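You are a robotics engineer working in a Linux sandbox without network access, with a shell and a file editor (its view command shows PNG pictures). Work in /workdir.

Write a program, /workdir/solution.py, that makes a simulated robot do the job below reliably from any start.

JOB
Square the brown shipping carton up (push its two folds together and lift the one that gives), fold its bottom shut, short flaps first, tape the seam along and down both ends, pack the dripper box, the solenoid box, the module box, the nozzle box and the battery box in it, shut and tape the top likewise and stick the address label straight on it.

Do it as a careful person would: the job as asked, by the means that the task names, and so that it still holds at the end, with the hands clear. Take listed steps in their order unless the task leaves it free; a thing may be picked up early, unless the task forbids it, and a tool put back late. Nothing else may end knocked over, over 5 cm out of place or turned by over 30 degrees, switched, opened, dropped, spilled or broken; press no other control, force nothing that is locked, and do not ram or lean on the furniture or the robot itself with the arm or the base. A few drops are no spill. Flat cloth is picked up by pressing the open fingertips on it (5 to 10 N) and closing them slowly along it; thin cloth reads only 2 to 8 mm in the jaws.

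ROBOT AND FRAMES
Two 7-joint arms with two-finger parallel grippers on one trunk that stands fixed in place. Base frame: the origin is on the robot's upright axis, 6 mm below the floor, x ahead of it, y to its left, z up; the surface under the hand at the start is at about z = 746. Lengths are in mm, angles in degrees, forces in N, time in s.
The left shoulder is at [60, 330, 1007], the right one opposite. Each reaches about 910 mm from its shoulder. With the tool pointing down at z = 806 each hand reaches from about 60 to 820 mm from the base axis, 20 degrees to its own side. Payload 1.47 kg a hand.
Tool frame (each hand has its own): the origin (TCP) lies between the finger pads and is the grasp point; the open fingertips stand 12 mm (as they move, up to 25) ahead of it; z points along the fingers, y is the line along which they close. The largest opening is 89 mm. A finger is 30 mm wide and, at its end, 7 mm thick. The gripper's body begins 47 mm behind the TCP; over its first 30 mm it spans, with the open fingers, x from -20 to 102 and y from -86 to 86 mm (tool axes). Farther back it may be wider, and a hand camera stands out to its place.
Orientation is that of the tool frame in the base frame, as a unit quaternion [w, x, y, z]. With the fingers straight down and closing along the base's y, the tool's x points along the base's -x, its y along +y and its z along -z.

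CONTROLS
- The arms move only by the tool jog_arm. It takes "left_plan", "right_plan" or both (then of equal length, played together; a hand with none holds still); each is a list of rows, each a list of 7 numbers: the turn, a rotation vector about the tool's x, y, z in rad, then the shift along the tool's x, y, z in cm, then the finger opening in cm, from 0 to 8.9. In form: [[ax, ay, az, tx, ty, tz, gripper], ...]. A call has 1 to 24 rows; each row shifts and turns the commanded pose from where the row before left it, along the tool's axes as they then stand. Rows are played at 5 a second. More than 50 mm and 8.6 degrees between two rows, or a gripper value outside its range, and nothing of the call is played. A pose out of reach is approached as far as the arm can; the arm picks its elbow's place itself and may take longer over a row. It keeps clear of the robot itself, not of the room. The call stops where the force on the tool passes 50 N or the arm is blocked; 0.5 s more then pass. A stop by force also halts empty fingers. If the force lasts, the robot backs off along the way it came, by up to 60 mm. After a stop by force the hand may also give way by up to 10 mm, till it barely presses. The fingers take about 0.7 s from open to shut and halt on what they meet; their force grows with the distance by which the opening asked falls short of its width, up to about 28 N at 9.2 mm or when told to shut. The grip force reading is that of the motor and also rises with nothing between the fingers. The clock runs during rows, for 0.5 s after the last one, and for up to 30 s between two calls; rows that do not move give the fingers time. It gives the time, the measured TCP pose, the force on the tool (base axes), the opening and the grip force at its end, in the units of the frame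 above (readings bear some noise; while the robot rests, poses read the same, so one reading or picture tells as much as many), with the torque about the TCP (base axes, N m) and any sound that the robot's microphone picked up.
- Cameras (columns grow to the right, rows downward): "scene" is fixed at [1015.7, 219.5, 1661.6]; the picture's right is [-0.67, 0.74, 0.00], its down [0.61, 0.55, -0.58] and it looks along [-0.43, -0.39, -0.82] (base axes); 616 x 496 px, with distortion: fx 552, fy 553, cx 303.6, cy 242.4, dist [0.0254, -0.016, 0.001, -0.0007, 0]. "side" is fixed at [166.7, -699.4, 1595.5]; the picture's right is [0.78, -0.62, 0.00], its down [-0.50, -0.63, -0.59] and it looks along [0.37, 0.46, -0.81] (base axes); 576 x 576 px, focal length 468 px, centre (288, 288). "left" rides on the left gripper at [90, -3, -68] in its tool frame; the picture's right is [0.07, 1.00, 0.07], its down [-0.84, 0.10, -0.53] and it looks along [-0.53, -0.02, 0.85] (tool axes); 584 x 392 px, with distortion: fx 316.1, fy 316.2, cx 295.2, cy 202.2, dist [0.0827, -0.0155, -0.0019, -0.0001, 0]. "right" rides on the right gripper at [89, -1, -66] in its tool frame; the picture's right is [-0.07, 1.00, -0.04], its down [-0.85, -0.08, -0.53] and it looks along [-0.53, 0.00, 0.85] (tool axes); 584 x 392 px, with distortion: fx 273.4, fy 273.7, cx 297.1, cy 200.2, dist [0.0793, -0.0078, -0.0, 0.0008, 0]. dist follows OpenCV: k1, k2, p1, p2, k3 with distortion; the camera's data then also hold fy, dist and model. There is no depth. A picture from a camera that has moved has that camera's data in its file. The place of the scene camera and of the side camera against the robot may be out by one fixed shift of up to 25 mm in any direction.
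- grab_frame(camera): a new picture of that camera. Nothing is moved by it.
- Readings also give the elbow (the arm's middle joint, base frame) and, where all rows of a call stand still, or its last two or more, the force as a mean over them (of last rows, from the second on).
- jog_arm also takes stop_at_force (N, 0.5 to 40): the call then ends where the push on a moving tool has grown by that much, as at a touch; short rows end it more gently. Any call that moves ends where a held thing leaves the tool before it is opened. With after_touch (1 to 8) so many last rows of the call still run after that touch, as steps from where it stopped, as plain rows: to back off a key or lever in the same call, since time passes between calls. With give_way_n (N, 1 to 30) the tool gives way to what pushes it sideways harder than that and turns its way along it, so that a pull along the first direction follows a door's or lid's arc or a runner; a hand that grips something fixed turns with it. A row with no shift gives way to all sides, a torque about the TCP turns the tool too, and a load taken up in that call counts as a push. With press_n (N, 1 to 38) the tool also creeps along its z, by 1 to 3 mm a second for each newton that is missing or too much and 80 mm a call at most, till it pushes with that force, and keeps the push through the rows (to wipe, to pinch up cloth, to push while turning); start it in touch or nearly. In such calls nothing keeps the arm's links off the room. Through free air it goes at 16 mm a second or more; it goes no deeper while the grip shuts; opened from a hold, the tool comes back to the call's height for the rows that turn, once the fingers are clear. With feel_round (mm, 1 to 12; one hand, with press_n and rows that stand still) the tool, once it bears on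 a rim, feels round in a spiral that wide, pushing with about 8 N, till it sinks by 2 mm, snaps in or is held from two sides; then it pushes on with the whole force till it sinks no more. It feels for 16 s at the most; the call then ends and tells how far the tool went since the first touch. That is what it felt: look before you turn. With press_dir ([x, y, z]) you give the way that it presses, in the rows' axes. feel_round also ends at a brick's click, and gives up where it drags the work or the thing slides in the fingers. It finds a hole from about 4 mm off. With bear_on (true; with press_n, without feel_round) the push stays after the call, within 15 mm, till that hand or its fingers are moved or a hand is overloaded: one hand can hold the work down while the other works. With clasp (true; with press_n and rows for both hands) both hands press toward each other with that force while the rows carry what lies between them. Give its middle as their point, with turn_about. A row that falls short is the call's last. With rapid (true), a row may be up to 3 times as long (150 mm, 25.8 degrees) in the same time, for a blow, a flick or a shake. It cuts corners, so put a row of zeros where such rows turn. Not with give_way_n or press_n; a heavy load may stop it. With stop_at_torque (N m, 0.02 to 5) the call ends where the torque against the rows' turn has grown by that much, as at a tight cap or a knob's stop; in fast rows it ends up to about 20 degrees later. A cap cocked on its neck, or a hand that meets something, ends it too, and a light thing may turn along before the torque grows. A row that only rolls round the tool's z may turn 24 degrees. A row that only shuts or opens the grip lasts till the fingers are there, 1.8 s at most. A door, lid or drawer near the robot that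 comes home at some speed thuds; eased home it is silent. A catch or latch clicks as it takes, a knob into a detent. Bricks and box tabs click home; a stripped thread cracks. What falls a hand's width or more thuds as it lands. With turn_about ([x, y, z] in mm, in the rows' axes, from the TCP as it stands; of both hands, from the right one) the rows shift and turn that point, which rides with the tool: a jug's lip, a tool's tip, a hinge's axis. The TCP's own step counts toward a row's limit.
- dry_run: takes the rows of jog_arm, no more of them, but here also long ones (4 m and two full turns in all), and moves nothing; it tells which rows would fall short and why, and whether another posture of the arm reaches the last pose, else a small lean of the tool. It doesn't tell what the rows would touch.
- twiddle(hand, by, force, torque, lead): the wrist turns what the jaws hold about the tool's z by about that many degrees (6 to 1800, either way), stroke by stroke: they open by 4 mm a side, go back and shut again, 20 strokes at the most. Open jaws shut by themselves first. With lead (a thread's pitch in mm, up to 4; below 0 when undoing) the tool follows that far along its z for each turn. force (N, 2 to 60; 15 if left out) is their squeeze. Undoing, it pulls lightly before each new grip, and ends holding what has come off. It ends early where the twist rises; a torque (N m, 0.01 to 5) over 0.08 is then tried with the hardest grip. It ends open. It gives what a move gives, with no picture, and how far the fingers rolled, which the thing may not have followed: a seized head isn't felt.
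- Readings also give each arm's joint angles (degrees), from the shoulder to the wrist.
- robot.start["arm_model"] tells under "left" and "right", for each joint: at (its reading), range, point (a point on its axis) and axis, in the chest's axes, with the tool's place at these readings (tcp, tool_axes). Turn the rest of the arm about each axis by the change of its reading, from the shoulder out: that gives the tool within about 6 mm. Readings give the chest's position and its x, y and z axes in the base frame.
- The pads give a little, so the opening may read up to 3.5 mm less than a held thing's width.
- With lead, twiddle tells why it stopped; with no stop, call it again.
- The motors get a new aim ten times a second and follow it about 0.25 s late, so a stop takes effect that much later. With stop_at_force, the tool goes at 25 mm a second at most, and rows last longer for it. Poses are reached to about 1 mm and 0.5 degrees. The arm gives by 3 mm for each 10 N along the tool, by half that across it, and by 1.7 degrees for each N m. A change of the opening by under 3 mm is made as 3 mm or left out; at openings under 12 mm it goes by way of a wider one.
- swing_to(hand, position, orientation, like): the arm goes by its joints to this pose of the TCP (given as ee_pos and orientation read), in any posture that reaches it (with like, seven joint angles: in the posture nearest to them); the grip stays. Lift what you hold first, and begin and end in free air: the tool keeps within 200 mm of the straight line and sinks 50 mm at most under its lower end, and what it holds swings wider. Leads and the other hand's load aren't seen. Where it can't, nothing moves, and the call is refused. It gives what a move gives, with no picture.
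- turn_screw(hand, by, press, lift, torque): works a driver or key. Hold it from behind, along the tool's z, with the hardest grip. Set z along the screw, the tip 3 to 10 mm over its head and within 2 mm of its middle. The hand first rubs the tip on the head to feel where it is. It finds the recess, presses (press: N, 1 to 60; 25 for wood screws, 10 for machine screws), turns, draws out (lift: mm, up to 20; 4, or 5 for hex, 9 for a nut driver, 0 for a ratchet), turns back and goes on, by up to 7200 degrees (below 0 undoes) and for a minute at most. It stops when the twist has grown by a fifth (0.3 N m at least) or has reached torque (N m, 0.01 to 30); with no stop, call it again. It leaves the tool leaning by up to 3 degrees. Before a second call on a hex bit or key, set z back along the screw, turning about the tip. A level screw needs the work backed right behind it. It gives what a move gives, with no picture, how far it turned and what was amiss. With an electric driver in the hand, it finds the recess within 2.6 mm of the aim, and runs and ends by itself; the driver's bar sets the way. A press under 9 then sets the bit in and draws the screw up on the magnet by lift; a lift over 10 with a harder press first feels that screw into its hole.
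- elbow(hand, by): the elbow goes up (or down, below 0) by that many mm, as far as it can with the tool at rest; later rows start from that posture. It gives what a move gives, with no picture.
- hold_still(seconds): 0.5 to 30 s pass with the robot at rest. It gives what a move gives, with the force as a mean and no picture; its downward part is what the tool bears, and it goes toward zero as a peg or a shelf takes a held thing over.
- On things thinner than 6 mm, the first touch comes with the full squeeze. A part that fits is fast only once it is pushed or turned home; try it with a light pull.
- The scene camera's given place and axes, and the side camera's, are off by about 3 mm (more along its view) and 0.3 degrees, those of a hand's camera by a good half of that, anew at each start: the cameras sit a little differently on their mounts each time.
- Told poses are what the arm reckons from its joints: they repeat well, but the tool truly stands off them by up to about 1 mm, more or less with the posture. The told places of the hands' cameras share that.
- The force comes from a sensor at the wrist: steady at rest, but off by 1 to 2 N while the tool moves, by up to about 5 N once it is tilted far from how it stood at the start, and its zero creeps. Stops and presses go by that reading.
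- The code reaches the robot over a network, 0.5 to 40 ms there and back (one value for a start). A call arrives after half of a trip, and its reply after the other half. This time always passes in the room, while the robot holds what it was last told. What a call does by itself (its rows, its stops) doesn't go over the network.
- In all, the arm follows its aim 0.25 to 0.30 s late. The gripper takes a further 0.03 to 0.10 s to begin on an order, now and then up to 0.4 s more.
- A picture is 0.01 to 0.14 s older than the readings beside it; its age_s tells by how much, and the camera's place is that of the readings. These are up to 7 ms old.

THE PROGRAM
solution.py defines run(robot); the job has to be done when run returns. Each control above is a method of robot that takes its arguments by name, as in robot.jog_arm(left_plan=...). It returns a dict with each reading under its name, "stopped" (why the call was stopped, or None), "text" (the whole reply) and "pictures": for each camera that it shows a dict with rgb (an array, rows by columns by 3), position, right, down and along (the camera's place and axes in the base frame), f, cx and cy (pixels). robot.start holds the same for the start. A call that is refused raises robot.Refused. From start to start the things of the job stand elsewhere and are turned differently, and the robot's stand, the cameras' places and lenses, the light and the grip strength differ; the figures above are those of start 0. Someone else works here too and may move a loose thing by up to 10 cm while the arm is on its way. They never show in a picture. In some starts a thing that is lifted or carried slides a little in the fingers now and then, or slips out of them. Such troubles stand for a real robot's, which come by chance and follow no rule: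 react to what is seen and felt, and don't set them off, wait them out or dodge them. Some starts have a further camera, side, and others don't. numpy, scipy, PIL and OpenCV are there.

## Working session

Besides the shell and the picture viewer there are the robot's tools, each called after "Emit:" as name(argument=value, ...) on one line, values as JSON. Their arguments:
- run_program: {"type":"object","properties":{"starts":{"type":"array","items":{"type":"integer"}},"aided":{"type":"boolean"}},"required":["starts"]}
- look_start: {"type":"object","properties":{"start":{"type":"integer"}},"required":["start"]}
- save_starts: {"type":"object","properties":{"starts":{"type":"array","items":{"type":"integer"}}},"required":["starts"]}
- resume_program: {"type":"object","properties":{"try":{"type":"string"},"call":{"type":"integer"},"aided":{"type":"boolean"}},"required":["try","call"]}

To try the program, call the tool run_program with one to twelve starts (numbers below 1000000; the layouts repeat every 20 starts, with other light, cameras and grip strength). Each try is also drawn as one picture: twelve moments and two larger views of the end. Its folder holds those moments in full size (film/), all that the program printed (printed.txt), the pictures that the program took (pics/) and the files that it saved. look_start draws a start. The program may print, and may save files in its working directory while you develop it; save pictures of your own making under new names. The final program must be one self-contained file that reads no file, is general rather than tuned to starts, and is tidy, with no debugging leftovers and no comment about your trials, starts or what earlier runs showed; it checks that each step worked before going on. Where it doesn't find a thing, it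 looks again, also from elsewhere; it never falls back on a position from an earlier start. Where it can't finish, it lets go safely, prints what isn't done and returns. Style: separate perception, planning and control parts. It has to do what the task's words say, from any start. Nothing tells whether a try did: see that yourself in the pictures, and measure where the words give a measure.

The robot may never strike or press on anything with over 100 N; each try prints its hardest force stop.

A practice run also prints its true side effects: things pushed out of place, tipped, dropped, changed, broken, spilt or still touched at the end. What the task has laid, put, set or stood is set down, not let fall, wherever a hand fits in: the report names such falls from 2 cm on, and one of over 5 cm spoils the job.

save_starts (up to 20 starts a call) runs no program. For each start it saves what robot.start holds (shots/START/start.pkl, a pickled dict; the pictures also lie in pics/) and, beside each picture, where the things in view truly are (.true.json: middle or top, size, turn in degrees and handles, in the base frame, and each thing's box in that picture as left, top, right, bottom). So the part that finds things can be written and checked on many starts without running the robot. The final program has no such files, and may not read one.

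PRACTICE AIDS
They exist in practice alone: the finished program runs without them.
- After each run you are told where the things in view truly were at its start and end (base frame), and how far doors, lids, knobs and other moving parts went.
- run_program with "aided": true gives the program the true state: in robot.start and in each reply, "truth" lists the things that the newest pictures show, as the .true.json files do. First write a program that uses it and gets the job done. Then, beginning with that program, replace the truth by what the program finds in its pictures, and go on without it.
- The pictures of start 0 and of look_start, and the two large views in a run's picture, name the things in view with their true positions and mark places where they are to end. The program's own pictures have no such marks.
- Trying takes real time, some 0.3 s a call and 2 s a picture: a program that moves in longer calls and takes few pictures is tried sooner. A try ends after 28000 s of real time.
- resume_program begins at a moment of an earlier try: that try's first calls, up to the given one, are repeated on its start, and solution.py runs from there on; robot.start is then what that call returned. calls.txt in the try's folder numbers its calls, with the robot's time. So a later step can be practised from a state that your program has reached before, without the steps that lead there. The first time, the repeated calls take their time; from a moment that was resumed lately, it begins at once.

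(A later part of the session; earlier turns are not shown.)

```bash
cd /workdir && wc -l parts/*.py && cat b mk
```

```text
   219 parts/10_geometry.py
    97 parts/20_perception.py
   199 parts/22_things.py
   151 parts/24_carton.py
   220 parts/30_planning.py
   418 parts/40_moves.py
   183 parts/45_scene.py
   238 parts/50_control.py
   152 parts/55_lookout.py
   367 parts/60_job.py
    15 parts/70_run.py
  2259 total
#!/bin/bash
# [UNTIL=word] ./b "devfile ..." [try call]
( cat parts/*.py; echo "RESUME = ('$2', ${3:-0}); UNTIL = '$UNTIL'"; cat parts_dev/dev.py parts_dev/main.py; for f in $1; do cat parts_dev/$f.py; done ) > solution.py; python3 -m py_compile solution.py
#!/bin/bash
# mk k... : mock scenes, brief
./b mockjob; cp solution.py /tmp/mocksol.py
for k in "$@"; do ( OMP_NUM_THREADS=1 OPENBLAS_NUM_THREADS=1 python3 mock.py $k > /tmp/mk$k.txt 2>&1 ) & [ $(jobs -r | wc -l) -ge 2 ] && wait -n; done; wait
for k in "$@"; do echo "--- $k $(grep '^==' /tmp/mk$k.txt | tail -1) $(grep '^  chose' /tmp/mk$k.txt | sed 's/  chose//; s/place to work/S/; s/room to turn t/U/; s/\.0//g' | tr '\n' ';')"; grep -q 'label on' /tmp/mk$k.txt || grep -v '^  \|^Trace\|^==\|^$\| end, real' /tmp/mk$k.txt | tail -${N:-3} | cut -c1-240; done
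```

```bash
cd /workdir && cat parts/10_geometry.py parts/30_planning.py
```

```text
"""Erect, pack, tape and label a shipping carton with two arms.

The file has five parts: geometry, perception, planning, control and the job itself.
Lengths are in mm, angles in degrees and forces in N, all in the robot's base frame.
"""
import contextlib
import copy
import itertools
import math
import re
from collections import namedtuple
from functools import lru_cache, partial

import cv2
import numpy as np
from scipy import ndimage, optimize
from scipy.spatial import distance
from scipy.spatial.transform import Rotation

# ======================================================================================
# GEOMETRY
# ======================================================================================

LEFT, RIGHT = "left", "right"
OTHER = {LEFT: RIGHT, RIGHT: LEFT}
OUTWARD = {LEFT: -1, RIGHT: 1}
X, Y, Z = np.eye(3)
WIDE = 89.0

Pose = namedtuple("Pose", "p R g")
Pose.__doc__ = "Place of the TCP, axes of the tool (columns) and finger opening."


class Failed(Exception):
    """A step of the job cannot be done or did not work."""


def score_of(pair):
    return pair[0]


def vec(*values):
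    return np.array(values, float)


def norm(v):
    return float(np.linalg.norm(v))


def unit(v):
    return np.asarray(v, float) / norm(v)


def sind(angle):
    return math.sin(math.radians(angle))


def cosd(angle):
    return math.cos(math.radians(angle))


def heading(yaw):
    return vec(cosd(yaw), sind(yaw), 0)


def yaw_of(v):
    return math.degrees(math.atan2(v[1], v[0]))


def wrap(angle, period=360.0):
    return (angle + period / 2) % period - period / 2


def at_height(p, z):
    return vec(p[0], p[1], z)


def rot(axis, angle):
    return Rotation.from_rotvec(unit(axis) * math.radians(angle)).as_matrix()


def frame(z, x):
    """Axes with the given z and with x as near to the given one as can be."""
    z = unit(z)
    x = unit(x - z * np.dot(x, z))
    return np.column_stack([x, np.cross(z, x), z])


def angle_between(Ra, Rb):
    return math.degrees(Rotation.from_matrix(Ra.T @ Rb).magnitude())


def shifted(pose, by):
    return pose._replace(p=pose.p + by)


def opened(pose, opening):
    return pose._replace(g=opening)


def turned(pose, R, about):
    return Pose(about + R @ (pose.p - about), R @ pose.R, pose.g)


def tip_reach(opening):
    """How far the fingertips stand ahead of the TCP; they swing on 55 mm links."""
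    return math.sqrt(55.0 ** 2 - (opening / 2 - 9.5) ** 2) - 29.6


def tip_pose(point, R, opening=0.0, x=0.0, y=0.0):
    """The pose that brings the spot (x, y) of the plane of the fingertips to a point."""
    return Pose(point - R @ vec(x, y, tip_reach(opening)), R, opening)


def touching(point, normal, R, opening=0.0):
    """The pose in which the fingertips touch a plane, their middle right over a point of it."""
    proud = np.abs(normal @ R[:, :2]) @ vec(15, opening / 2 + 7)
    return tip_pose(point + normal * proud, R, opening)


def densify(starts, paths, step, turn):
    """Cut the paths of one or two hands into equally many rows that are short enough."""
    rows = {hand: [] for hand in paths}
    last = dict(starts)
    for i in range(max(map(len, paths.values()))):
        goal = {hand: path[min(i, len(path) - 1)] for hand, path in paths.items()}
        count = max(1, *(math.ceil(max(norm(goal[h].p - last[h].p) / step,
                                       angle_between(last[h].R, goal[h].R) / turn) - 1e-6) for h in paths))
        for hand in paths:
            a, b = last[hand], goal[hand]
            twist = Rotation.from_matrix(a.R.T @ b.R).as_rotvec()
            for t in np.arange(1, count + 1) / count:
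                rows[hand].append(Pose(a.p + (b.p - a.p) * t, a.R @ Rotation.from_rotvec(twist * t).as_matrix(), b.g))
        last = goal
    return rows


class Block(namedtuple("Block", "centre R half")):
    """A cuboid: its middle, its axes (columns) and half of its size along each."""

    def distance(self, points):
        beyond = np.abs((points - self.centre) @ self.R) - self.half
        return np.linalg.norm(np.maximum(beyond, 0), axis=-1) + np.minimum(beyond.max(-1), 0)

    def corners(self):
        return self.centre + np.array(list(itertools.product((-1, 1), repeat=3))) * self.half @ self.R.T

    def points(self, pitch):
        ticks = [np.linspace(-h, h, 1 + math.ceil(2 * h / pitch)) for h in self.half]
        return self.centre + np.array(list(itertools.product(*ticks))) @ self.R.T

    @property
    def yaw(self):
        return yaw_of(self.R[:, 0])

    def at(self, x, y, z):
        return self.centre + self.R @ vec(x, y, z)

    def relative_to(self, pose):
        return Block(pose.R.T @ (self.centre - pose.p), pose.R.T @ self.R, self.half)

    def carried_by(self, pose):
        return Block(pose.p + pose.R @ self.centre, pose.R @ self.R, self.half)

    def carrier(self, centre, R, opening=0.0):
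        """For a block given in the tool's frame, the pose that brings it to a place."""
        return Pose(centre - R @ self.R.T @ self.centre, R @ self.R.T, opening)


def spanning(x, y, z, origin=np.zeros(3), R=np.eye(3)):
    """The block that covers three ranges of a frame."""
    ranges = np.array([x, y, z], float)
    return Block(origin + R @ ranges.mean(1), R, np.abs(ranges[:, 1] - ranges[:, 0]) / 2)


def hand_blocks(opening):
    """The gripper in the tool's frame: tips, fingers, knuckles, then body, plug, camera and wrist."""
    tip, inner, outer = tip_reach(opening), opening / 2, 52 + 0.38 * opening
    jaws = [spanning((-15, 15), (side * inner, side * y), z)
            for y, z in ((inner + 7, (tip - 9, tip)), (inner + 13, (-47, tip - 9)), (outer, (-80, -33 - opening * .2)))
            for side in (-1, 1)]
    return jaws + [spanning((-23, 23), (-51, 51), (-155, -47)), spanning((-57, 37), (-20, 20), (-119, -83)),
                   spanning((73, 110), (-13, 13), (-100, -66)), spanning((-38, 38), (-38, 38), (-295, -119))]


# The carton's frame lies in the middle of its four walls: x along the seam, from left to right, z up.
END, SIDE, LID = 112.0, 92.0, 48.0
FLAP, SHORT_HINGE, LONG_HINGE = 90.0, 42.0, 46.0
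LYING, STANDING, UPRIGHT = 93.0, 137.0, 49.0
FLAT_HALF, TAPE = vec(201, 137, 6), 24.0

# The tape gun's frame, as it lies: x along the handle toward the roller, z down.
GUN_HALF, GUN_GRIP, GUN_ROLL, GUN_ROLLER = vec(154, 63, 29), vec(-58, 16.5, 0), vec(38, -9, 0), vec(143, 52, 0)

# The label's x runs from its free end toward the back of the feeder.
LABEL_HALF, FEEDER_HALF, LABEL_BEND = vec(57, 45.5, 0.2), vec(59, 60, 37.5), 38.0

BOX_SIZES = {"dripper": vec(80, 50, 40), "solenoid": vec(75, 44, 44), "module": vec(70, 45, 34),
             "nozzle": vec(65, 42, 30), "battery": vec(60, 54, 22)}


def placed(point, z, yaw, half):
    return Block(at_height(point, z), rot(Z, yaw), half)


def carton_at(point, z, yaw):
    return placed(point, z, yaw, vec(END, SIDE, LID))


def gun_blocks(gun):
    """The handle, the roll and the nose."""
    return [spanning(x, y, (-29, 29), gun.centre, gun.R)
            for x, y in (((-154, -16), (3, 30)), ((-17, 93), (-39, 45)), ((8, 68), (-64, 45)), ((93, 156), (0, 65)))]


def feeder_under(label):
    return Block(label.at(25.5, 0, -FEEDER_HALF[2]), label.R, FEEDER_HALF)


# ======================================================================================
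# PLANNING
# ======================================================================================

class Arm:
    """Kinematics and bulk of one arm. Every method works on many postures at once."""

    HAND_BALLS = np.array([
        (0, -28, -68, 25), (0, 28, -68, 25), (0, -20, -112, 33), (0, 20, -112, 33), (-42, 0, -101, 22),
        (0, 0, -160, 46), (0, 0, -210, 42), (0, 0, -260, 46), (92, 0, -83, 19), (60, 0, -106, 10)], float)
    ARM_RADII = vec(65, 62, 66, 55, 46, 52, 50, 50, 58, 50)

    def __init__(self, model, chest):
        self.rest = vec(*model["at"])
        self.limits = np.array(model["range"], float)
        self.points = np.array(model["point"], float) + chest
        self.axes = np.array([unit(a) for a in model["axis"]])
        self.tcp = vec(*model["tcp"]) + chest
        self.tool = Rotation.from_matrix(np.array(model["tool_axes"]).T).as_matrix()
        self.skew = [np.cross(np.eye(3), a) for a in self.axes]
        self.shoulder = self.points[0]
        spread = np.random.default_rng(0).uniform(-1, 1, (72, 7))
        self.seeds = vec(0, 0, 0, 110, 0, 50, 0) + spread * vec(130, 70, 130, 50, 150, 90, 160)

    def forward(self, q):
        """TCP, tool axes, and each joint's point and axis."""
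        R = np.broadcast_to(np.eye(3), q.shape[:-1] + (3, 3))
        t = np.zeros(q.shape[:-1] + (3,))
        angles = np.radians(q - self.rest)[..., None, None]
        points, axes = [], []
        for i, K in enumerate(self.skew):
            points.append(R @ self.points[i] + t)
            axes.append(R @ self.axes[i])
            a = angles[..., i, :, :]
            R = R @ (np.eye(3) + np.sin(a) * K + (1 - np.cos(a)) * (K @ K))
            t = points[-1] - R @ self.points[i]
        return R @ self.tcp + t, R @ self.tool, np.stack(points, -2), np.stack(axes, -2)

    def converge(self, q, pose, rounds):
        """Move postures to a pose by the least joint motion, as the robot's own control does."""
        for _ in range(rounds):
            p, R, points, axes = self.forward(q)
            error = np.hstack([(pose.p - p) / 300, Rotation.from_matrix(pose.R @ R.transpose(0, 2, 1)).as_rotvec()])
            size = np.linalg.norm(error, axis=1)
            if size.max() < 2e-3:
                break
            error *= np.minimum(1, 0.4 / np.maximum(size, 1e-9))[:, None]
            Jt = np.concatenate([np.cross(axes, p[:, None] - points) / 300, axes], 2)
            change = Jt @ np.linalg.solve(Jt.transpose(0, 2, 1) @ Jt + 1e-3 * np.eye(6), error[..., None])
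            q = np.clip(q + np.degrees(change[..., 0]), self.limits[:, 0], self.limits[:, 1])
        return q, size < 6e-3

    def postures(self, pose, near):
        """A spread of different postures that reach a pose."""
        q, good = self.converge(np.vstack([near, self.seeds]), pose, 40)
        q = q[good]
        return q[np.sort(np.unique(np.round(q / 12), axis=0, return_index=True)[1])]

    def follow(self, q, rows):
        """The postures along the rows from each starting posture, and whether each got through."""
        trail, good = [], np.ones(len(q), bool)
        for pose in rows:
            q = q.copy()
            if good.any():
                q[good], good[good.copy()] = self.converge(q[good], pose, 5)
            trail.append(q)
        return np.stack(trail, 1), good

    def balls(self, q, opening, load=None):
        """Centres and radii of balls that cover the arm, the hand and what it carries."""
        p, R, points, axes = self.forward(q)
        shoulder, upper, elbow, wrist = (points[..., i, :] for i in (0, 2, 3, 4))
        along = axes[..., 4, :] * np.sign(np.sum(axes[..., 4, :] * (wrist - elbow), -1, keepdims=True))
        crank, tube = elbow - 75 * axes[..., 3, :], wrist - 235 * along
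        arm = np.stack([(shoulder + upper) / 2, upper * .8 + shoulder * .2, elbow + 55 * axes[..., 3, :], crank, (crank + tube) / 2,
                        wrist - 275 * along, wrist - 200 * along, wrist - 110 * along, wrist, p - 270 * R[..., 2]], -2)
        fingers = [(0, side * (opening / 2 + 4), tip_reach(opening) - back, 13) for side in (-1, 1) for back in (14, 38)]
        knuckles = [(0, side * (40 + opening * .38), -46 - opening * .2, 13) for side in (-1, 1)]
        local = np.vstack([self.HAND_BALLS, knuckles, fingers] + ([] if load is None else [load]))
        hand = p[..., None, :] + local[:, :3] @ np.swapaxes(R, -1, -2)
        return np.concatenate([arm, hand], -2), np.concatenate([self.ARM_RADII, local[:, 3]])

    def self_clearance(self, centres, radii):
        """Gap between the hand and the arm's own column, upper arm and forearm."""
        n = len(self.ARM_RADII)
        gaps = np.linalg.norm(centres[..., n:, None, :] - centres[..., None, :n - 3, :], axis=-1)
        gaps = (gaps - radii[n:, None] - radii[None, :n - 3]).min((-1, -2))
        offset = centres[..., n - 4:, :] - self.shoulder
        offset[..., 2] = np.maximum(offset[..., 2], 0)
        return np.minimum(gaps, (np.linalg.norm(offset, axis=-1) - radii[n - 4:] - 85).min(-1))


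Bulk = namedtuple("Bulk", "centres radii late", defaults=(False,))
Bulk.__doc__ = "The balls of an arm in one or more postures; if `late`, they count only at the end of a path."


class MotionPlanner:
    """Chooses postures and ways that keep the arms within their ranges and off the room.

    `other` is the bulk of the other arm. `touched` names the obstacles, or the other hand,
    that the hand itself is meant to come close to; the arm still keeps off them.
    """

    def __init__(self, start):
        chest = vec(*start["chest position"])
        self.arms = {hand: Arm(start["arm_model"][hand], chest) for hand in OTHER}
        self.obstacles = {"mast": Block(chest, np.eye(3), vec(40, 40, 900))}
        self.loads = {LEFT: None, RIGHT: None}

    def supposing(self, loads=(), **obstacles):
        """A planner for a later time, when loads and obstacles have changed; None stands for a thing that is gone."""
        later = copy.copy(self)
        later.loads = {**self.loads, **dict(loads)}
        later.obstacles = {name: block for name, block in {**self.obstacles, **obstacles}.items() if block}
        return later

    @staticmethod
    def rows(path, start=None):
        return densify({0: start or path[0]}, {0: path}, 35, 8)[0]

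    def bulk(self, hand, postures, opening):
        few = postures[np.unique(np.linspace(0, len(postures) - 1, 7).astype(int))]
        return Bulk(*self.arms[hand].balls(few, opening, self.loads[hand]))

    def clearance(self, hand, q, opening, other=None, touched=()):
        arm, links = self.arms[hand], len(Arm.ARM_RADII)
        centres, radii = arm.balls(q, opening, self.loads[hand])
        gap = arm.self_clearance(centres, radii)
        for theirs in [] if other is None else other.centres:
            apart = distance.cdist(centres.reshape(-1, 3), theirs).reshape(centres.shape[:-1] + (len(theirs),))
            if OTHER[hand] in touched:
                apart[..., links:, links:] = np.inf
            gap = np.minimum(gap, (apart - radii[:, None] - other.radii).min((-1, -2)))
        for name, block in self.obstacles.items():
            count = links if name in touched else None
            gap = np.minimum(gap, (block.distance(centres[..., :count, :]) - radii[:count]).min(-1))
        return gap

    def rate(self, hand, starts, rows, other=None, touched=()):
        """Score the rows as played from each starting posture; above zero means safe."""
        arm = self.arms[hand]
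        trail, good = arm.follow(starts, rows)
        score = np.full(len(starts), -1e3)
        if good.any():
            q = trail[good]
            gap = self.clearance(hand, q, rows[-1].g, None if other and other.late else other, touched).min(1)
            gap = np.minimum(gap, self.clearance(hand, q[:, -1], rows[-1].g, other, touched))
            slack = np.minimum(q - arm.limits[:, 0], arm.limits[:, 1] - q).min((1, 2))
            jump = np.abs(np.diff(np.concatenate([starts[good, None], q], 1), axis=1)).max((1, 2))
            bend = q[..., 3].min(1)
            score[good] = np.min([gap, 1.5 * (slack - 4), 2.5 * (26 - jump), bend - 32], 0)
        return score, trail

    def straight_way(self, hand, q, here, path, other, beside, touched):
        """Poses that lead from here to the start of a path without a change of posture, or None."""
        for rise in (None, 0, 90):
            top = max(here.p[2], path[0].p[2]) + (rise or 0)
            way = [pose._replace(p=at_height(pose.p, top)) for pose in (here, path[0]) if rise is not None] + path[:1]
            score, trail = self.rate(hand, q[None], self.rows(way, here), other)
            if score[0] > 10:
                return way if self.rate(hand, trail[:, -1], self.rows(path), beside, touched)[0][0] > 10 else None
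        return None

    def joint_way(self, hand, start, goal, opening, other):
        """Postures that lead from start to goal by straight moves of the joints, or None."""
        arm = self.arms[hand]
        ends = self.clearance(hand, np.array([start, goal]), opening, other)

        def clear(a, b, gap_a, gap_b):
            t = np.linspace(0, 1, 25)
            q = a[..., None, :] + (b - a)[..., None, :] * t[:, None]
            wanted = np.minimum(20, np.minimum(gap_a - 2 + 60 * t, gap_b - 2 + 60 * (1 - t)))
            return (self.clearance(hand, q, opening, other) >= wanted).all(-1)

        if clear(start, goal, *ends):
            return [goal]
        random = np.random.default_rng(0)
        for spread in (15, 30, 50, 80):
            via = start + (goal - start) * random.uniform(0, 1, (120, 1)) + random.normal(0, spread, (120, 7))
            via = np.clip(via, arm.limits[:, 0] + 8, arm.limits[:, 1] - 8)
            via = via[(self.clearance(hand, via, opening, other) > 25) & (via[:, 3] > 40)]
            if len(via):
                via = via[clear(start, via, ends[0], 99) & clear(via, goal, 99, ends[1])]
            if len(via):
                length = np.linalg.norm(via - start, axis=1) + np.linalg.norm(via - goal, axis=1)
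                return [via[length.argmin()], goal]
        return None

    def best_trails(self, hand, path, near, other=None, touched=()):
        """The series of postures in which a path can be played, the best first, with their scores."""
        arm = self.arms[hand]
        starts = arm.postures(path[0], near)
        if not len(starts):
            return [], []
        score, trail = self.rate(hand, starts, self.rows(path), other, touched)
        elbow = arm.forward(trail)[2][..., 3, 2].min(1) - arm.shoulder[2]
        merit = np.minimum(score, 25) + elbow / 25 - np.abs(starts - near)[:, :6].sum(1) / 45
        order = [i for i in np.argsort(-merit) if score[i] > 0]
        return trail[order], score[order]

    def expected_bulk(self, hand, path, near, touched):
        """The room that an arm will most likely take up on a path."""
        trails = self.best_trails(hand, path, near, None, touched)[0]
        return self.bulk(hand, trails[0], path[-1].g) if len(trails) else None

    def pairing(self, holding, working, near, touched):
        """The margin, and the right arm's bulk, with which it works while the left stays at the end of its path."""
        ends, scores = self.best_trails(LEFT, holding, self.arms[LEFT].rest, None, touched)
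        best = 0, None
        for trail, score in zip(*self.best_trails(RIGHT, working, near, None, touched)) if len(ends) else ():
            if min(score, 18) > best[0]:
                bulk = Bulk(*self.arms[RIGHT].balls(trail[::3], 0, self.loads[RIGHT]), late=True)
                margin = min(score, np.minimum(scores, self.clearance(LEFT, ends[:, -1], 0, bulk, touched)).max())
                best = max(best, (margin, bulk), key=score_of)
        return best

    def margin(self, hand, path, touched=()):
        """How safely an arm could play a path in its best posture."""
        return max(self.best_trails(hand, path, self.arms[hand].rest, None, touched)[1], default=0)
```

```bash
cd /workdir && cat parts/40_moves.py
```

```text
Stage = namedtuple("Stage", "paths step touch", defaults=(40.0, None))
Stage.__doc__ = "Paths by hand, played together at `step` mm a row; a force of `touch` ends them."


def whole(stages):
    paths = {}
    for stage in stages:
        for hand, path in stage.paths.items():
            paths.setdefault(hand, []).extend(path)
    return paths


def both(pose_of, *arguments):
    """The same path for either hand: one pose for each tuple of arguments."""
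    return {hand: [pose_of(hand, *values) for values in arguments] for hand in OTHER}


def sweep(first, last, step=10):
    return np.linspace(first, last, 1 + math.ceil(abs(last - first) / step))


def leaning(x, lean):
    """Tool axes with the fingers down, tipped by an angle toward x, the side of the camera."""
    return frame(x * sind(lean) - Z * cosd(lean), x)


def viewing_poses(target, reach, direction, near):
    """Poses from which a hand's camera sees a point along a direction, those most like a given pose first."""
    camera, sight = vec(90, 0, -67), rot(Y, -24)
    turns = [frame(direction, heading(yaw)) @ sight.T for yaw in range(0, 360, 45)]
    turns.sort(key=lambda R: angle_between(R, near.R))
    return [Pose(target - unit(direction) * reach - R @ camera, R, WIDE) for R in turns]


def upright_turns(near):
    return sorted((leaning(heading(yaw), 0) for yaw in range(0, 360, 45)), key=lambda R: angle_between(R, near.R))


def room_at(points, bench, things):
    """How far points lie from the nearest thing, and within the bench's edges."""
    inside = (bench.half - np.abs((points - bench.centre) @ bench.R))[..., :2].min(-1)
    return np.min([thing.distance(points) for thing in things], 0), inside


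def free_spots(bench, things, near, radius):
    """Points of the bench with room around them, the roomier and nearer ones first."""
    points = Block(bench.at(0, 0, bench.half[2]), bench.R, bench.half * (1, 1, 0)).points(20)
    room = np.minimum(*room_at(points + Z * 5, bench, things))
    order = np.argsort(np.linalg.norm((points - near)[:, :2], axis=1) / 4 - np.minimum(room, radius + 40))
    return points[order[room[order] > radius]]


def spread_out(places, ideal, scale, suits, most):
    """Some suitable places that differ from each other, from the one nearest to an ideal on."""
    chosen = []
    for place in sorted(map(np.array, places), key=lambda place: norm((place - ideal) / scale)):
        if len(chosen) < most and all(norm((place - other) / scale) > 0.8 for other in chosen) and suits(place):
            chosen.append(place)
            yield place


@lru_cache(maxsize=None)
def hand_points(opening):
    return np.vstack([part.points(10 if i < 4 else 25) for i, part in enumerate(hand_blocks(opening))])


def hand_gap(poses, blocks):
    """The least distance between the gripper, in some poses, and some blocks."""
    points = np.vstack([pose.p + hand_points(round(pose.g)) @ pose.R.T for pose in poses])
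    return min((block.distance(points).min() for block in blocks), default=np.inf)


def from_above(pose, height=110):
    return [shifted(pose, Z * height), pose]


def dragged(flat, goal):
    """The flat carton on its way to a place; it has shifted before it has turned much."""
    return [placed(flat.centre + (goal.centre - flat.centre) * min(1, 2.5 * share), flat.centre[2],
                   flat.yaw + wrap(goal.yaw - flat.yaw) * share ** 1.5, FLAT_HALF) for share in np.linspace(0, 1, 11)]


def dragging_stages(flat, goal, flips):
    """Two fingertips pin the flat carton and slide it along."""
    aside = -90 - flat.yaw - wrap(goal.yaw - flat.yaw) / 2

    def finger(hand, carton, above=0):
        out = OUTWARD[hand] * heading(carton.yaw + aside)
        return touching(carton.at(0, 0, FLAT_HALF[2] + above) + 100 * out, Z, frame(-Z - 0.4 * out, np.cross(Z, out) * flips[hand]))

    return [Stage(both(finger, (flat, 90), (flat, 3))),
            Stage(both(finger, *[(carton, 3) for carton in dragged(flat, goal)]), 8),
            Stage(both(finger, (goal, 90)))]


def fold_offsets(flat, things):
    """For each hand, how far from the middle of its fold the fingers have the best room."""
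    def room(hand, offset):
        point = flat.at(OUTWARD[hand] * (flat.half[0] + 14), offset, -flat.half[2])
        return min(hand_gap([tip_pose(point, leaning(flat.R[:, 1], 0))], things), 12)

    return {hand: max((0, -24, 24), key=partial(room, hand)) for hand in OTHER}


def squaring_stages(flat, slide, flips, offsets):
    """Push the folds together, lift the right one, and bend the walls past square so that they stay up.

    The carton slides to the right as it rises, which leaves the left hand room to lean away from it.
    """
    u, v = flat.R[:, 0], flat.R[:, 1]

    def finger(hand, angle, along, up, tilt):
        fold = flat.at(slide * min(1, (1 - cosd(angle)) / (1 - cosd(80))) - flat.half[0], offsets[hand], 2 - flat.half[2])
        R = rot(v, OUTWARD[hand] * tilt) @ frame(-Z, v * flips[hand])
        return tip_pose(fold + u * along + Z * up, R, y=-7 * OUTWARD[hand] * np.sign(R[:, 1] @ u))

    def at_fold(hand, angle, squeeze=0, above=0):
        if hand == RIGHT:
            return finger(hand, angle, 222 + 180 * cosd(angle) - squeeze, 180 * sind(angle) - 6 + above, 0)
        tilt = np.clip(angle - 35, 0, 45)
        return finger(hand, angle, squeeze, 14 * sind(tilt) + above, tilt)

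    def at_wall(angle, radius, tilt=45):
        return finger(RIGHT, 90, 222 + radius * cosd(angle), radius * sind(angle), tilt)

    def on_top(angle, above=0):
        return finger(RIGHT, 90, 180 + 184 * cosd(angle), 184 * sind(angle) + 12 + above, 45)

    return [
        Stage(both(at_fold, (2, -7, 90), (2, -7, 16))),
        Stage(both(at_fold, (2, -7)), 5, 5),
        Stage(both(at_fold, (2, 15)), 4),
        Stage(both(at_fold, (5, 15), (8, 14), (12, 10), (16, 7), (20, 4), (30, 2)), 5),
        Stage(both(at_fold, *[(angle,) for angle in sweep(35, 80, 5)]), 12),
        Stage({RIGHT: [at_wall(80, 174, tilt) for tilt in (15, 30, 45)]
               + [at_wall(angle, 170) for angle in sweep(85, 100, 5)] + [on_top(110)]}, 10),
        Stage({LEFT: [at_fold(LEFT, 80, -10), at_fold(LEFT, 80, -80, 65), at_fold(LEFT, 80, -130, 210)]}),
        Stage({RIGHT: [on_top(angle) for angle in sweep(115, 136, 5)]}, 8),
        Stage({RIGHT: [on_top(angle) for angle in sweep(130, 95, 5)] + [on_top(70, 50)]}, 12)]


def tipping_stages(start, goal, level, azimuth, turn, flip):
    """Clasp the carton by its end walls, lift it, tip it about its length and set it down."""

    def clasp(hand, share, z, gap):
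        u = heading(start.yaw + wrap(goal.yaw - start.yaw) * min(1, 2 * share))
        up = rot(-u, azimuth + turn * share) @ Z
        centre = at_height(start.centre + (goal.centre - start.centre) * min(1, 2 * share), z)
        return tip_pose(centre + OUTWARD[hand] * u * (END + 1 + gap), frame(-OUTWARD[hand] * u - up, up * flip), 60, x=15 * flip)

    first, high, last = start.centre[2], level + 180, goal.centre[2]
    return [
        Stage(both(clasp, (0, first + 70, 50), (0, first, 22)), 10, 6),
        Stage(both(clasp, (0, first, -7)), 6),
        Stage(both(clasp, (0, first + 10, -7), *[(share, high, -7) for share in np.linspace(0, 1, 16)], (1, last + 7, -7)), 15),
        Stage(both(clasp, (1, last - 10, -7)), 3, 2),
        Stage(both(clasp, (1, last, 14)), 7),
        Stage(both(clasp, (1, last + 15, 25), (1, last + 70, 50)))]


def tipping_variants(start, goal, level, turn):
    """Ways to tip the carton; hands that end low stay nearly upright, to keep the knuckles off the bench."""
    ends = (30, 15) if goal.centre[2] - level < LYING - 10 else (60, 45, 30) if turn > 0 else (30, 45, 60)
    return [tipping_stages(start, goal, level, math.copysign(end, turn) - turn, turn, flip) for flip in (-1, 1) for end in ends]


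class Flaps:
    """Paths for folding the upper flaps of the carton and for holding them shut.

    A push from the side would only shove the light carton away. So a fingertip bears down on the
    flap's edge, which pins the carton, and leads it inward till the flap can be pressed from above.
    Each such path begins over the edge, and its second pose is on the edge.
    """

    def __init__(self, carton):
        self.carton = carton
        self.u, self.n = carton.R[:, 0], carton.R[:, 1]
        self.low = leaning(self.u * cosd(33) - self.n * sind(33), 55)

    def point(self, out, angle, radius, along=0):
        """A point of the flap of the wall that faces `out`."""
        reach, hinge = (END, SHORT_HINGE) if abs(out @ self.u) > 0.5 else (SIDE, LONG_HINGE)
        return self.carton.at(along, 0, hinge) + out * (reach - 1) + (Z * cosd(angle) - out * sind(angle)) * radius

    def on_face(self, out, angle, R, along=0):
        normal = out * cosd(angle) + Z * sind(angle)
        return touching(self.point(out, angle, 60, along) + 2 * normal, normal, R)

    def by_edge(self, out, along, turn_at):
        path = [tip_pose(self.point(out, angle, FLAP - sunk, along), turn_at(angle))
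                for angle, sunk in ((0, 5), (8, 5), (16, 4), (24, 3), (32, 2), (42, 1))]
        return [shifted(path[0], Z * 40)] + path

    def short(self, hand, angle):
        def turn_at(angle):
            return leaning(self.u, -OUTWARD[hand] * min(10 + angle * 0.4, 25))

        out = OUTWARD[hand] * self.u
        return self.by_edge(out, 0, turn_at) + [self.on_face(out, a, turn_at(a)) for a in sweep(70, angle)]

    def off_short(self, hand, angle):
        path = self.short(hand, angle)
        return path[:6:-1] + [shifted(path[6], Z * 55 + OUTWARD[hand] * self.u * 30)]

    def across_short(self, above):
        """Wide open over both short flaps, leaning back from the far long flap."""
        back = 2 + np.clip(above - 15, 0, 50) / 2
        return touching(self.carton.at(0, -back, SHORT_HINGE + 2 + above), Z, leaning(self.n, 12), WIDE)

    def far(self):
        def turn_at(angle):
            return rot(self.u, -min(14 + angle * 0.4, 30)) @ frame(self.u * 0.55 - Z, self.n)

        return self.by_edge(self.n, -65, turn_at) + [self.on_face(self.n, a, turn_at(a), -65) for a in (60, 75, 90)]

    def near(self):
        """It ends with the fingertip across the seam, holding both long flaps."""
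        def turn_at(angle):
            return leaning(self.n, 10 - angle / 9)

        return (self.by_edge(-self.n, 45, turn_at)
                + [tip_pose(self.point(-self.n, angle, FLAP, 45), turn_at(angle)) for angle in (58, 74, 90)])

    def on_seam(self, above):
        return tip_pose(self.carton.at(-80, 0, LID + above), self.low, 56, x=-15)

    def on_corner(self, above):
        return tip_pose(self.carton.at(-80, 66, LID + above), self.low, 0, x=-15)

    def to_seam(self):
        return [shifted(self.far()[-1], Z * 35), self.on_seam(35), self.on_seam(0)]

    def to_corner(self):
        return [opened(self.on_seam(20), 62), self.on_corner(20), self.on_corner(0)]

    def left_path(self):
        """All that the left hand does from the long flaps on till the seam is taped."""
        return self.far() + self.to_seam() + self.to_corner()


def gun_grasps(gun):
    """The hand leans toward the handle's end, so that the handle comes to rest under the gripper."""
    return [Pose(gun.at(*GUN_GRIP), leaning(gun.R[:, 0], lean), 56) for lean in (44, 36, 28)]


def gun_as_held():
    gun = Block(np.zeros(3), rot(X, 180), GUN_HALF)
    return gun.relative_to(Pose(gun.at(*GUN_GRIP), leaning(X, 46), 0))


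def gun_balls(held):
    spots = ((38, -9, 62), (100, 30, 32), (138, 45, 32), (-100, 15, 22), (-135, 15, 22))
    return np.array([[*held.at(x, y, 0), radius] for x, y, radius in spots])


class TapeRun:
    """The way of the gun's roller: up the right wall, along the seam and down the left wall.

    A place on it is the distance to the left of the carton's middle, the height over the lid,
    and the slope of the handle.
    """

    WALL, TAB, STEEP, SHALLOW = END + 14, -42.0, 85, 42

    def __init__(self, carton, held):
        self.carton, self.held = carton, held
        self.ahead = -carton.R[:, 0]

    def pose(self, along, up, slope):
        x = -self.ahead * cosd(slope) - Z * sind(slope)
        y = self.ahead * sind(slope) - Z * cosd(slope)
        R = np.column_stack([x, y, np.cross(x, y)])
        return self.held.carrier(self.carton.at(-along, 0, LID + up) - R @ GUN_ROLLER, R)

    def place(self, pose):
        offset = self.held.carried_by(pose).at(*GUN_ROLLER) - self.carton.at(0, 0, LID)
        return offset @ self.ahead, offset[2]

    def lead_in(self):
        return [self.pose(-self.WALL - gap, up, self.STEEP) for gap, up in ((55, 40), (30, self.TAB), (7, self.TAB))]

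    def climb(self, wall):
        places = ((wall, -2), (wall + 4, 4), (wall + 12, 7), (-85, 7))
        return [self.pose(along, up, self.STEEP) for along, up in places]

    def first_half(self, top):
        return [self.pose(10, top, self.STEEP)]

    def second_half(self, top):
        places = ((105, top), (118, 8), (127, 2), (133, -8), (133, -18))
        return ([self.pose(10 + 95 * share, top, self.STEEP + (self.SHALLOW - self.STEEP) * share) for share in np.arange(1, 8) / 8]
                + [self.pose(along, up, self.SHALLOW) for along, up in places])

    def descent(self, wall):
        return [self.pose(wall, self.TAB, self.SHALLOW)]

    def cut(self):
        """Raising the handle while going back over the carton draws the blade through the tape."""
        return [self.pose(*place) for place in ((150, self.TAB, self.SHALLOW), (150, -20, self.SHALLOW), (165, 30, self.SHALLOW),
                                                (150, 70, self.STEEP), (-60, 80, self.STEEP))]

    def path(self):
        return (self.lead_in() + self.climb(-self.WALL) + self.first_half(7) + self.second_half(7)
                + self.descent(self.WALL) + self.cut())


class Packing:
    """Where the boxes go, and how the hand gets there between the raised flaps.

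    The camera points along the carton. The hand then fits only with its fingertips in a small range,
    which shifts with its lean, so the first two boxes are pushed into opposite corners after they are set down.
    """

    # along and across the carton, and by how much a box may lie short of that along it
    PLACES = {"dripper": (44, SIDE, 18), "solenoid": (-42, -SIDE, 40), "module": (52, -14, 10), "nozzle": (-42, 9, np.inf)}

    def __init__(self, carton, packed):
        self.carton, self.packed = carton, packed
        self.floor = 6 - LID

    def local(self, point):
        return (point - self.carton.centre) @ self.carton.R

    def target(self, name, half):
        if name not in self.PLACES:
            under = self.packed["nozzle"]
            return self.local(under.centre) + Z * (under.half[2] + half[2])
        along, across, _ = self.PLACES[name]
        aside = SIDE - 5 - half[1]
        return vec(along, np.clip(across, -aside, aside), self.floor + half[2])

    def setting_pose(self, name, held, opening):
        """The pose that sets a held box down as near to its place as the hand fits, clear of the other boxes."""
        R = self.carton.R @ rot(Z, 0 if held.R[0, 0] > 0 else 180)
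        ideal = held.carrier(self.carton.at(*self.target(name, held.half)), R, opening)
        tips = self.local(ideal.p + ideal.R[:, 2] * tip_reach(opening))
        lean = math.degrees(math.asin(ideal.R[:, 2] @ self.carton.R[:, 0]))
        play = SIDE - 59 - 0.38 * opening
        zone = spanning((2.35 * lean - 42, 1.9 * lean - 10), (-play, play), (tips[2], tips[2]))
        others = [box for box in self.packed.values() if box.corners()[:, 2].max() > held.carried_by(ideal).corners()[:, 2].min() + 3]

        def merit(pose):
            outline = held.carried_by(pose).points(12)
            gap = min(hand_gap([pose], others), *(box.distance(outline).min() for box in others), 6)
            return 4 * gap - norm(pose.p - ideal.p)

        return max((shifted(ideal, self.carton.R @ (point - tips)) for point in zone.points(5)), key=merit)

    def overhead(self, pose):
        return pose._replace(p=at_height(pose.p, self.carton.centre[2] + STANDING + 75))

    def pushing_path(self, name, box):
        """Over the box, down behind it and onward with shut fingers; None if it needs no push."""
        here, extent = self.local(box.centre), np.abs(self.carton.R.T @ box.R) @ box.half
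        way = self.target(name, extent) - here
        _, across, slack = self.PLACES.get(name, (0, 0, np.inf))
        axis = 0 if way[0] > slack else 1
        if axis == 1 and (abs(across) < SIDE or abs(way[1]) < 7):
            return None
        ahead = np.eye(3)[axis] * np.sign(way[axis])

        def finger(advance, height):
            x, y, _ = np.clip(here + ahead * (advance - extent[axis] - (15, 13)[axis]), (-62, -31, 0), (44, 31, 0))
            return touching(self.carton.at(x, y, self.floor + height), Z, leaning(self.carton.R[:, 0], np.clip((x + 28) / 2.3, -15, 30)))

        over, length = 2 * box.half[2] + 10, abs(way[axis])
        path = [finger(-6, over), finger(-6, 6), finger(length, 6), finger(length - 8, 6), finger(length - 20, over)]
        return [self.overhead(path[0]), *path, self.overhead(path[-1])]


def box_grasps(box, neighbours, leans, crosswise=False):
    """Grips across a box's width, or its length, for which the fingers have room."""
    grasps = []
    for lean, axis, sign, offset in itertools.product(leans, (0, 1) if crosswise else (0,), (1, -1), (0, -12, 12)):
        x, width = box.R[:, axis] * sign, 2 * box.half[1 - axis]
        if lean > 20 and not crosswise:
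            offset = -12 - offset / 3
        spot = box.at(0, 0, max(3 - box.half[2], box.half[2] - 27)) + x * offset
        pose = touching(spot, Z, leaning(x, lean), min(width, WIDE))
        for opening in (min(width + 22, WIDE), width + 13, width + 7):
            if width + 7 <= opening <= WIDE and hand_gap([opened(pose, opening)], neighbours) > 2:
                grasps.append(opened(pose, opening))
                break
    return grasps


def pinching(point, ahead, pitch, flip):
    """The pose that holds the label by its end, so that the spot where it bends is at a point."""
    R = frame(ahead * cosd(pitch) - Z * sind(pitch), np.cross(Z, ahead) * flip)
    return tip_pose(point - R[:, 2] * (LABEL_BEND - 18), R)


def label_grasps(label):
    """Nearly level grips on the end of the label that stands out of the feeder."""
    return [pinching(label.at(LABEL_BEND - label.half[0], 0, 0), label.R[:, 0], pitch, flip)
            for pitch in (14, 22, 30, 38) for flip in (1, -1)]


class Labelling:
    """The label comes in from the left, its drooping end first, and lies down on one long flap."""

    def __init__(self, carton, side, flip):
        self.u, self.flip = carton.R[:, 0], flip
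        self.place = Block(carton.at(0, side * 44, LID), carton.R, LABEL_HALF)

    def laying(self):
        end, free = LABEL_HALF[0], 2 * LABEL_HALF[0] - LABEL_BEND
        path = [pinching(self.place.at(end - free * cosd(slope), 0, free * sind(slope) + 1), self.u, 40, self.flip)
                for slope in sweep(54, 0)]
        return [shifted(path[0], Z * 50)] + path

    def leaving(self):
        pose = opened(self.laying()[-1], 14)
        return [pose, shifted(pose, -self.u * 26), shifted(pose, Z * 60 - self.u * 130)]

    def pressing(self, along, across=0, above=0):
        return touching(self.place.at(along, across, above), Z, leaning(self.u, -8))
```

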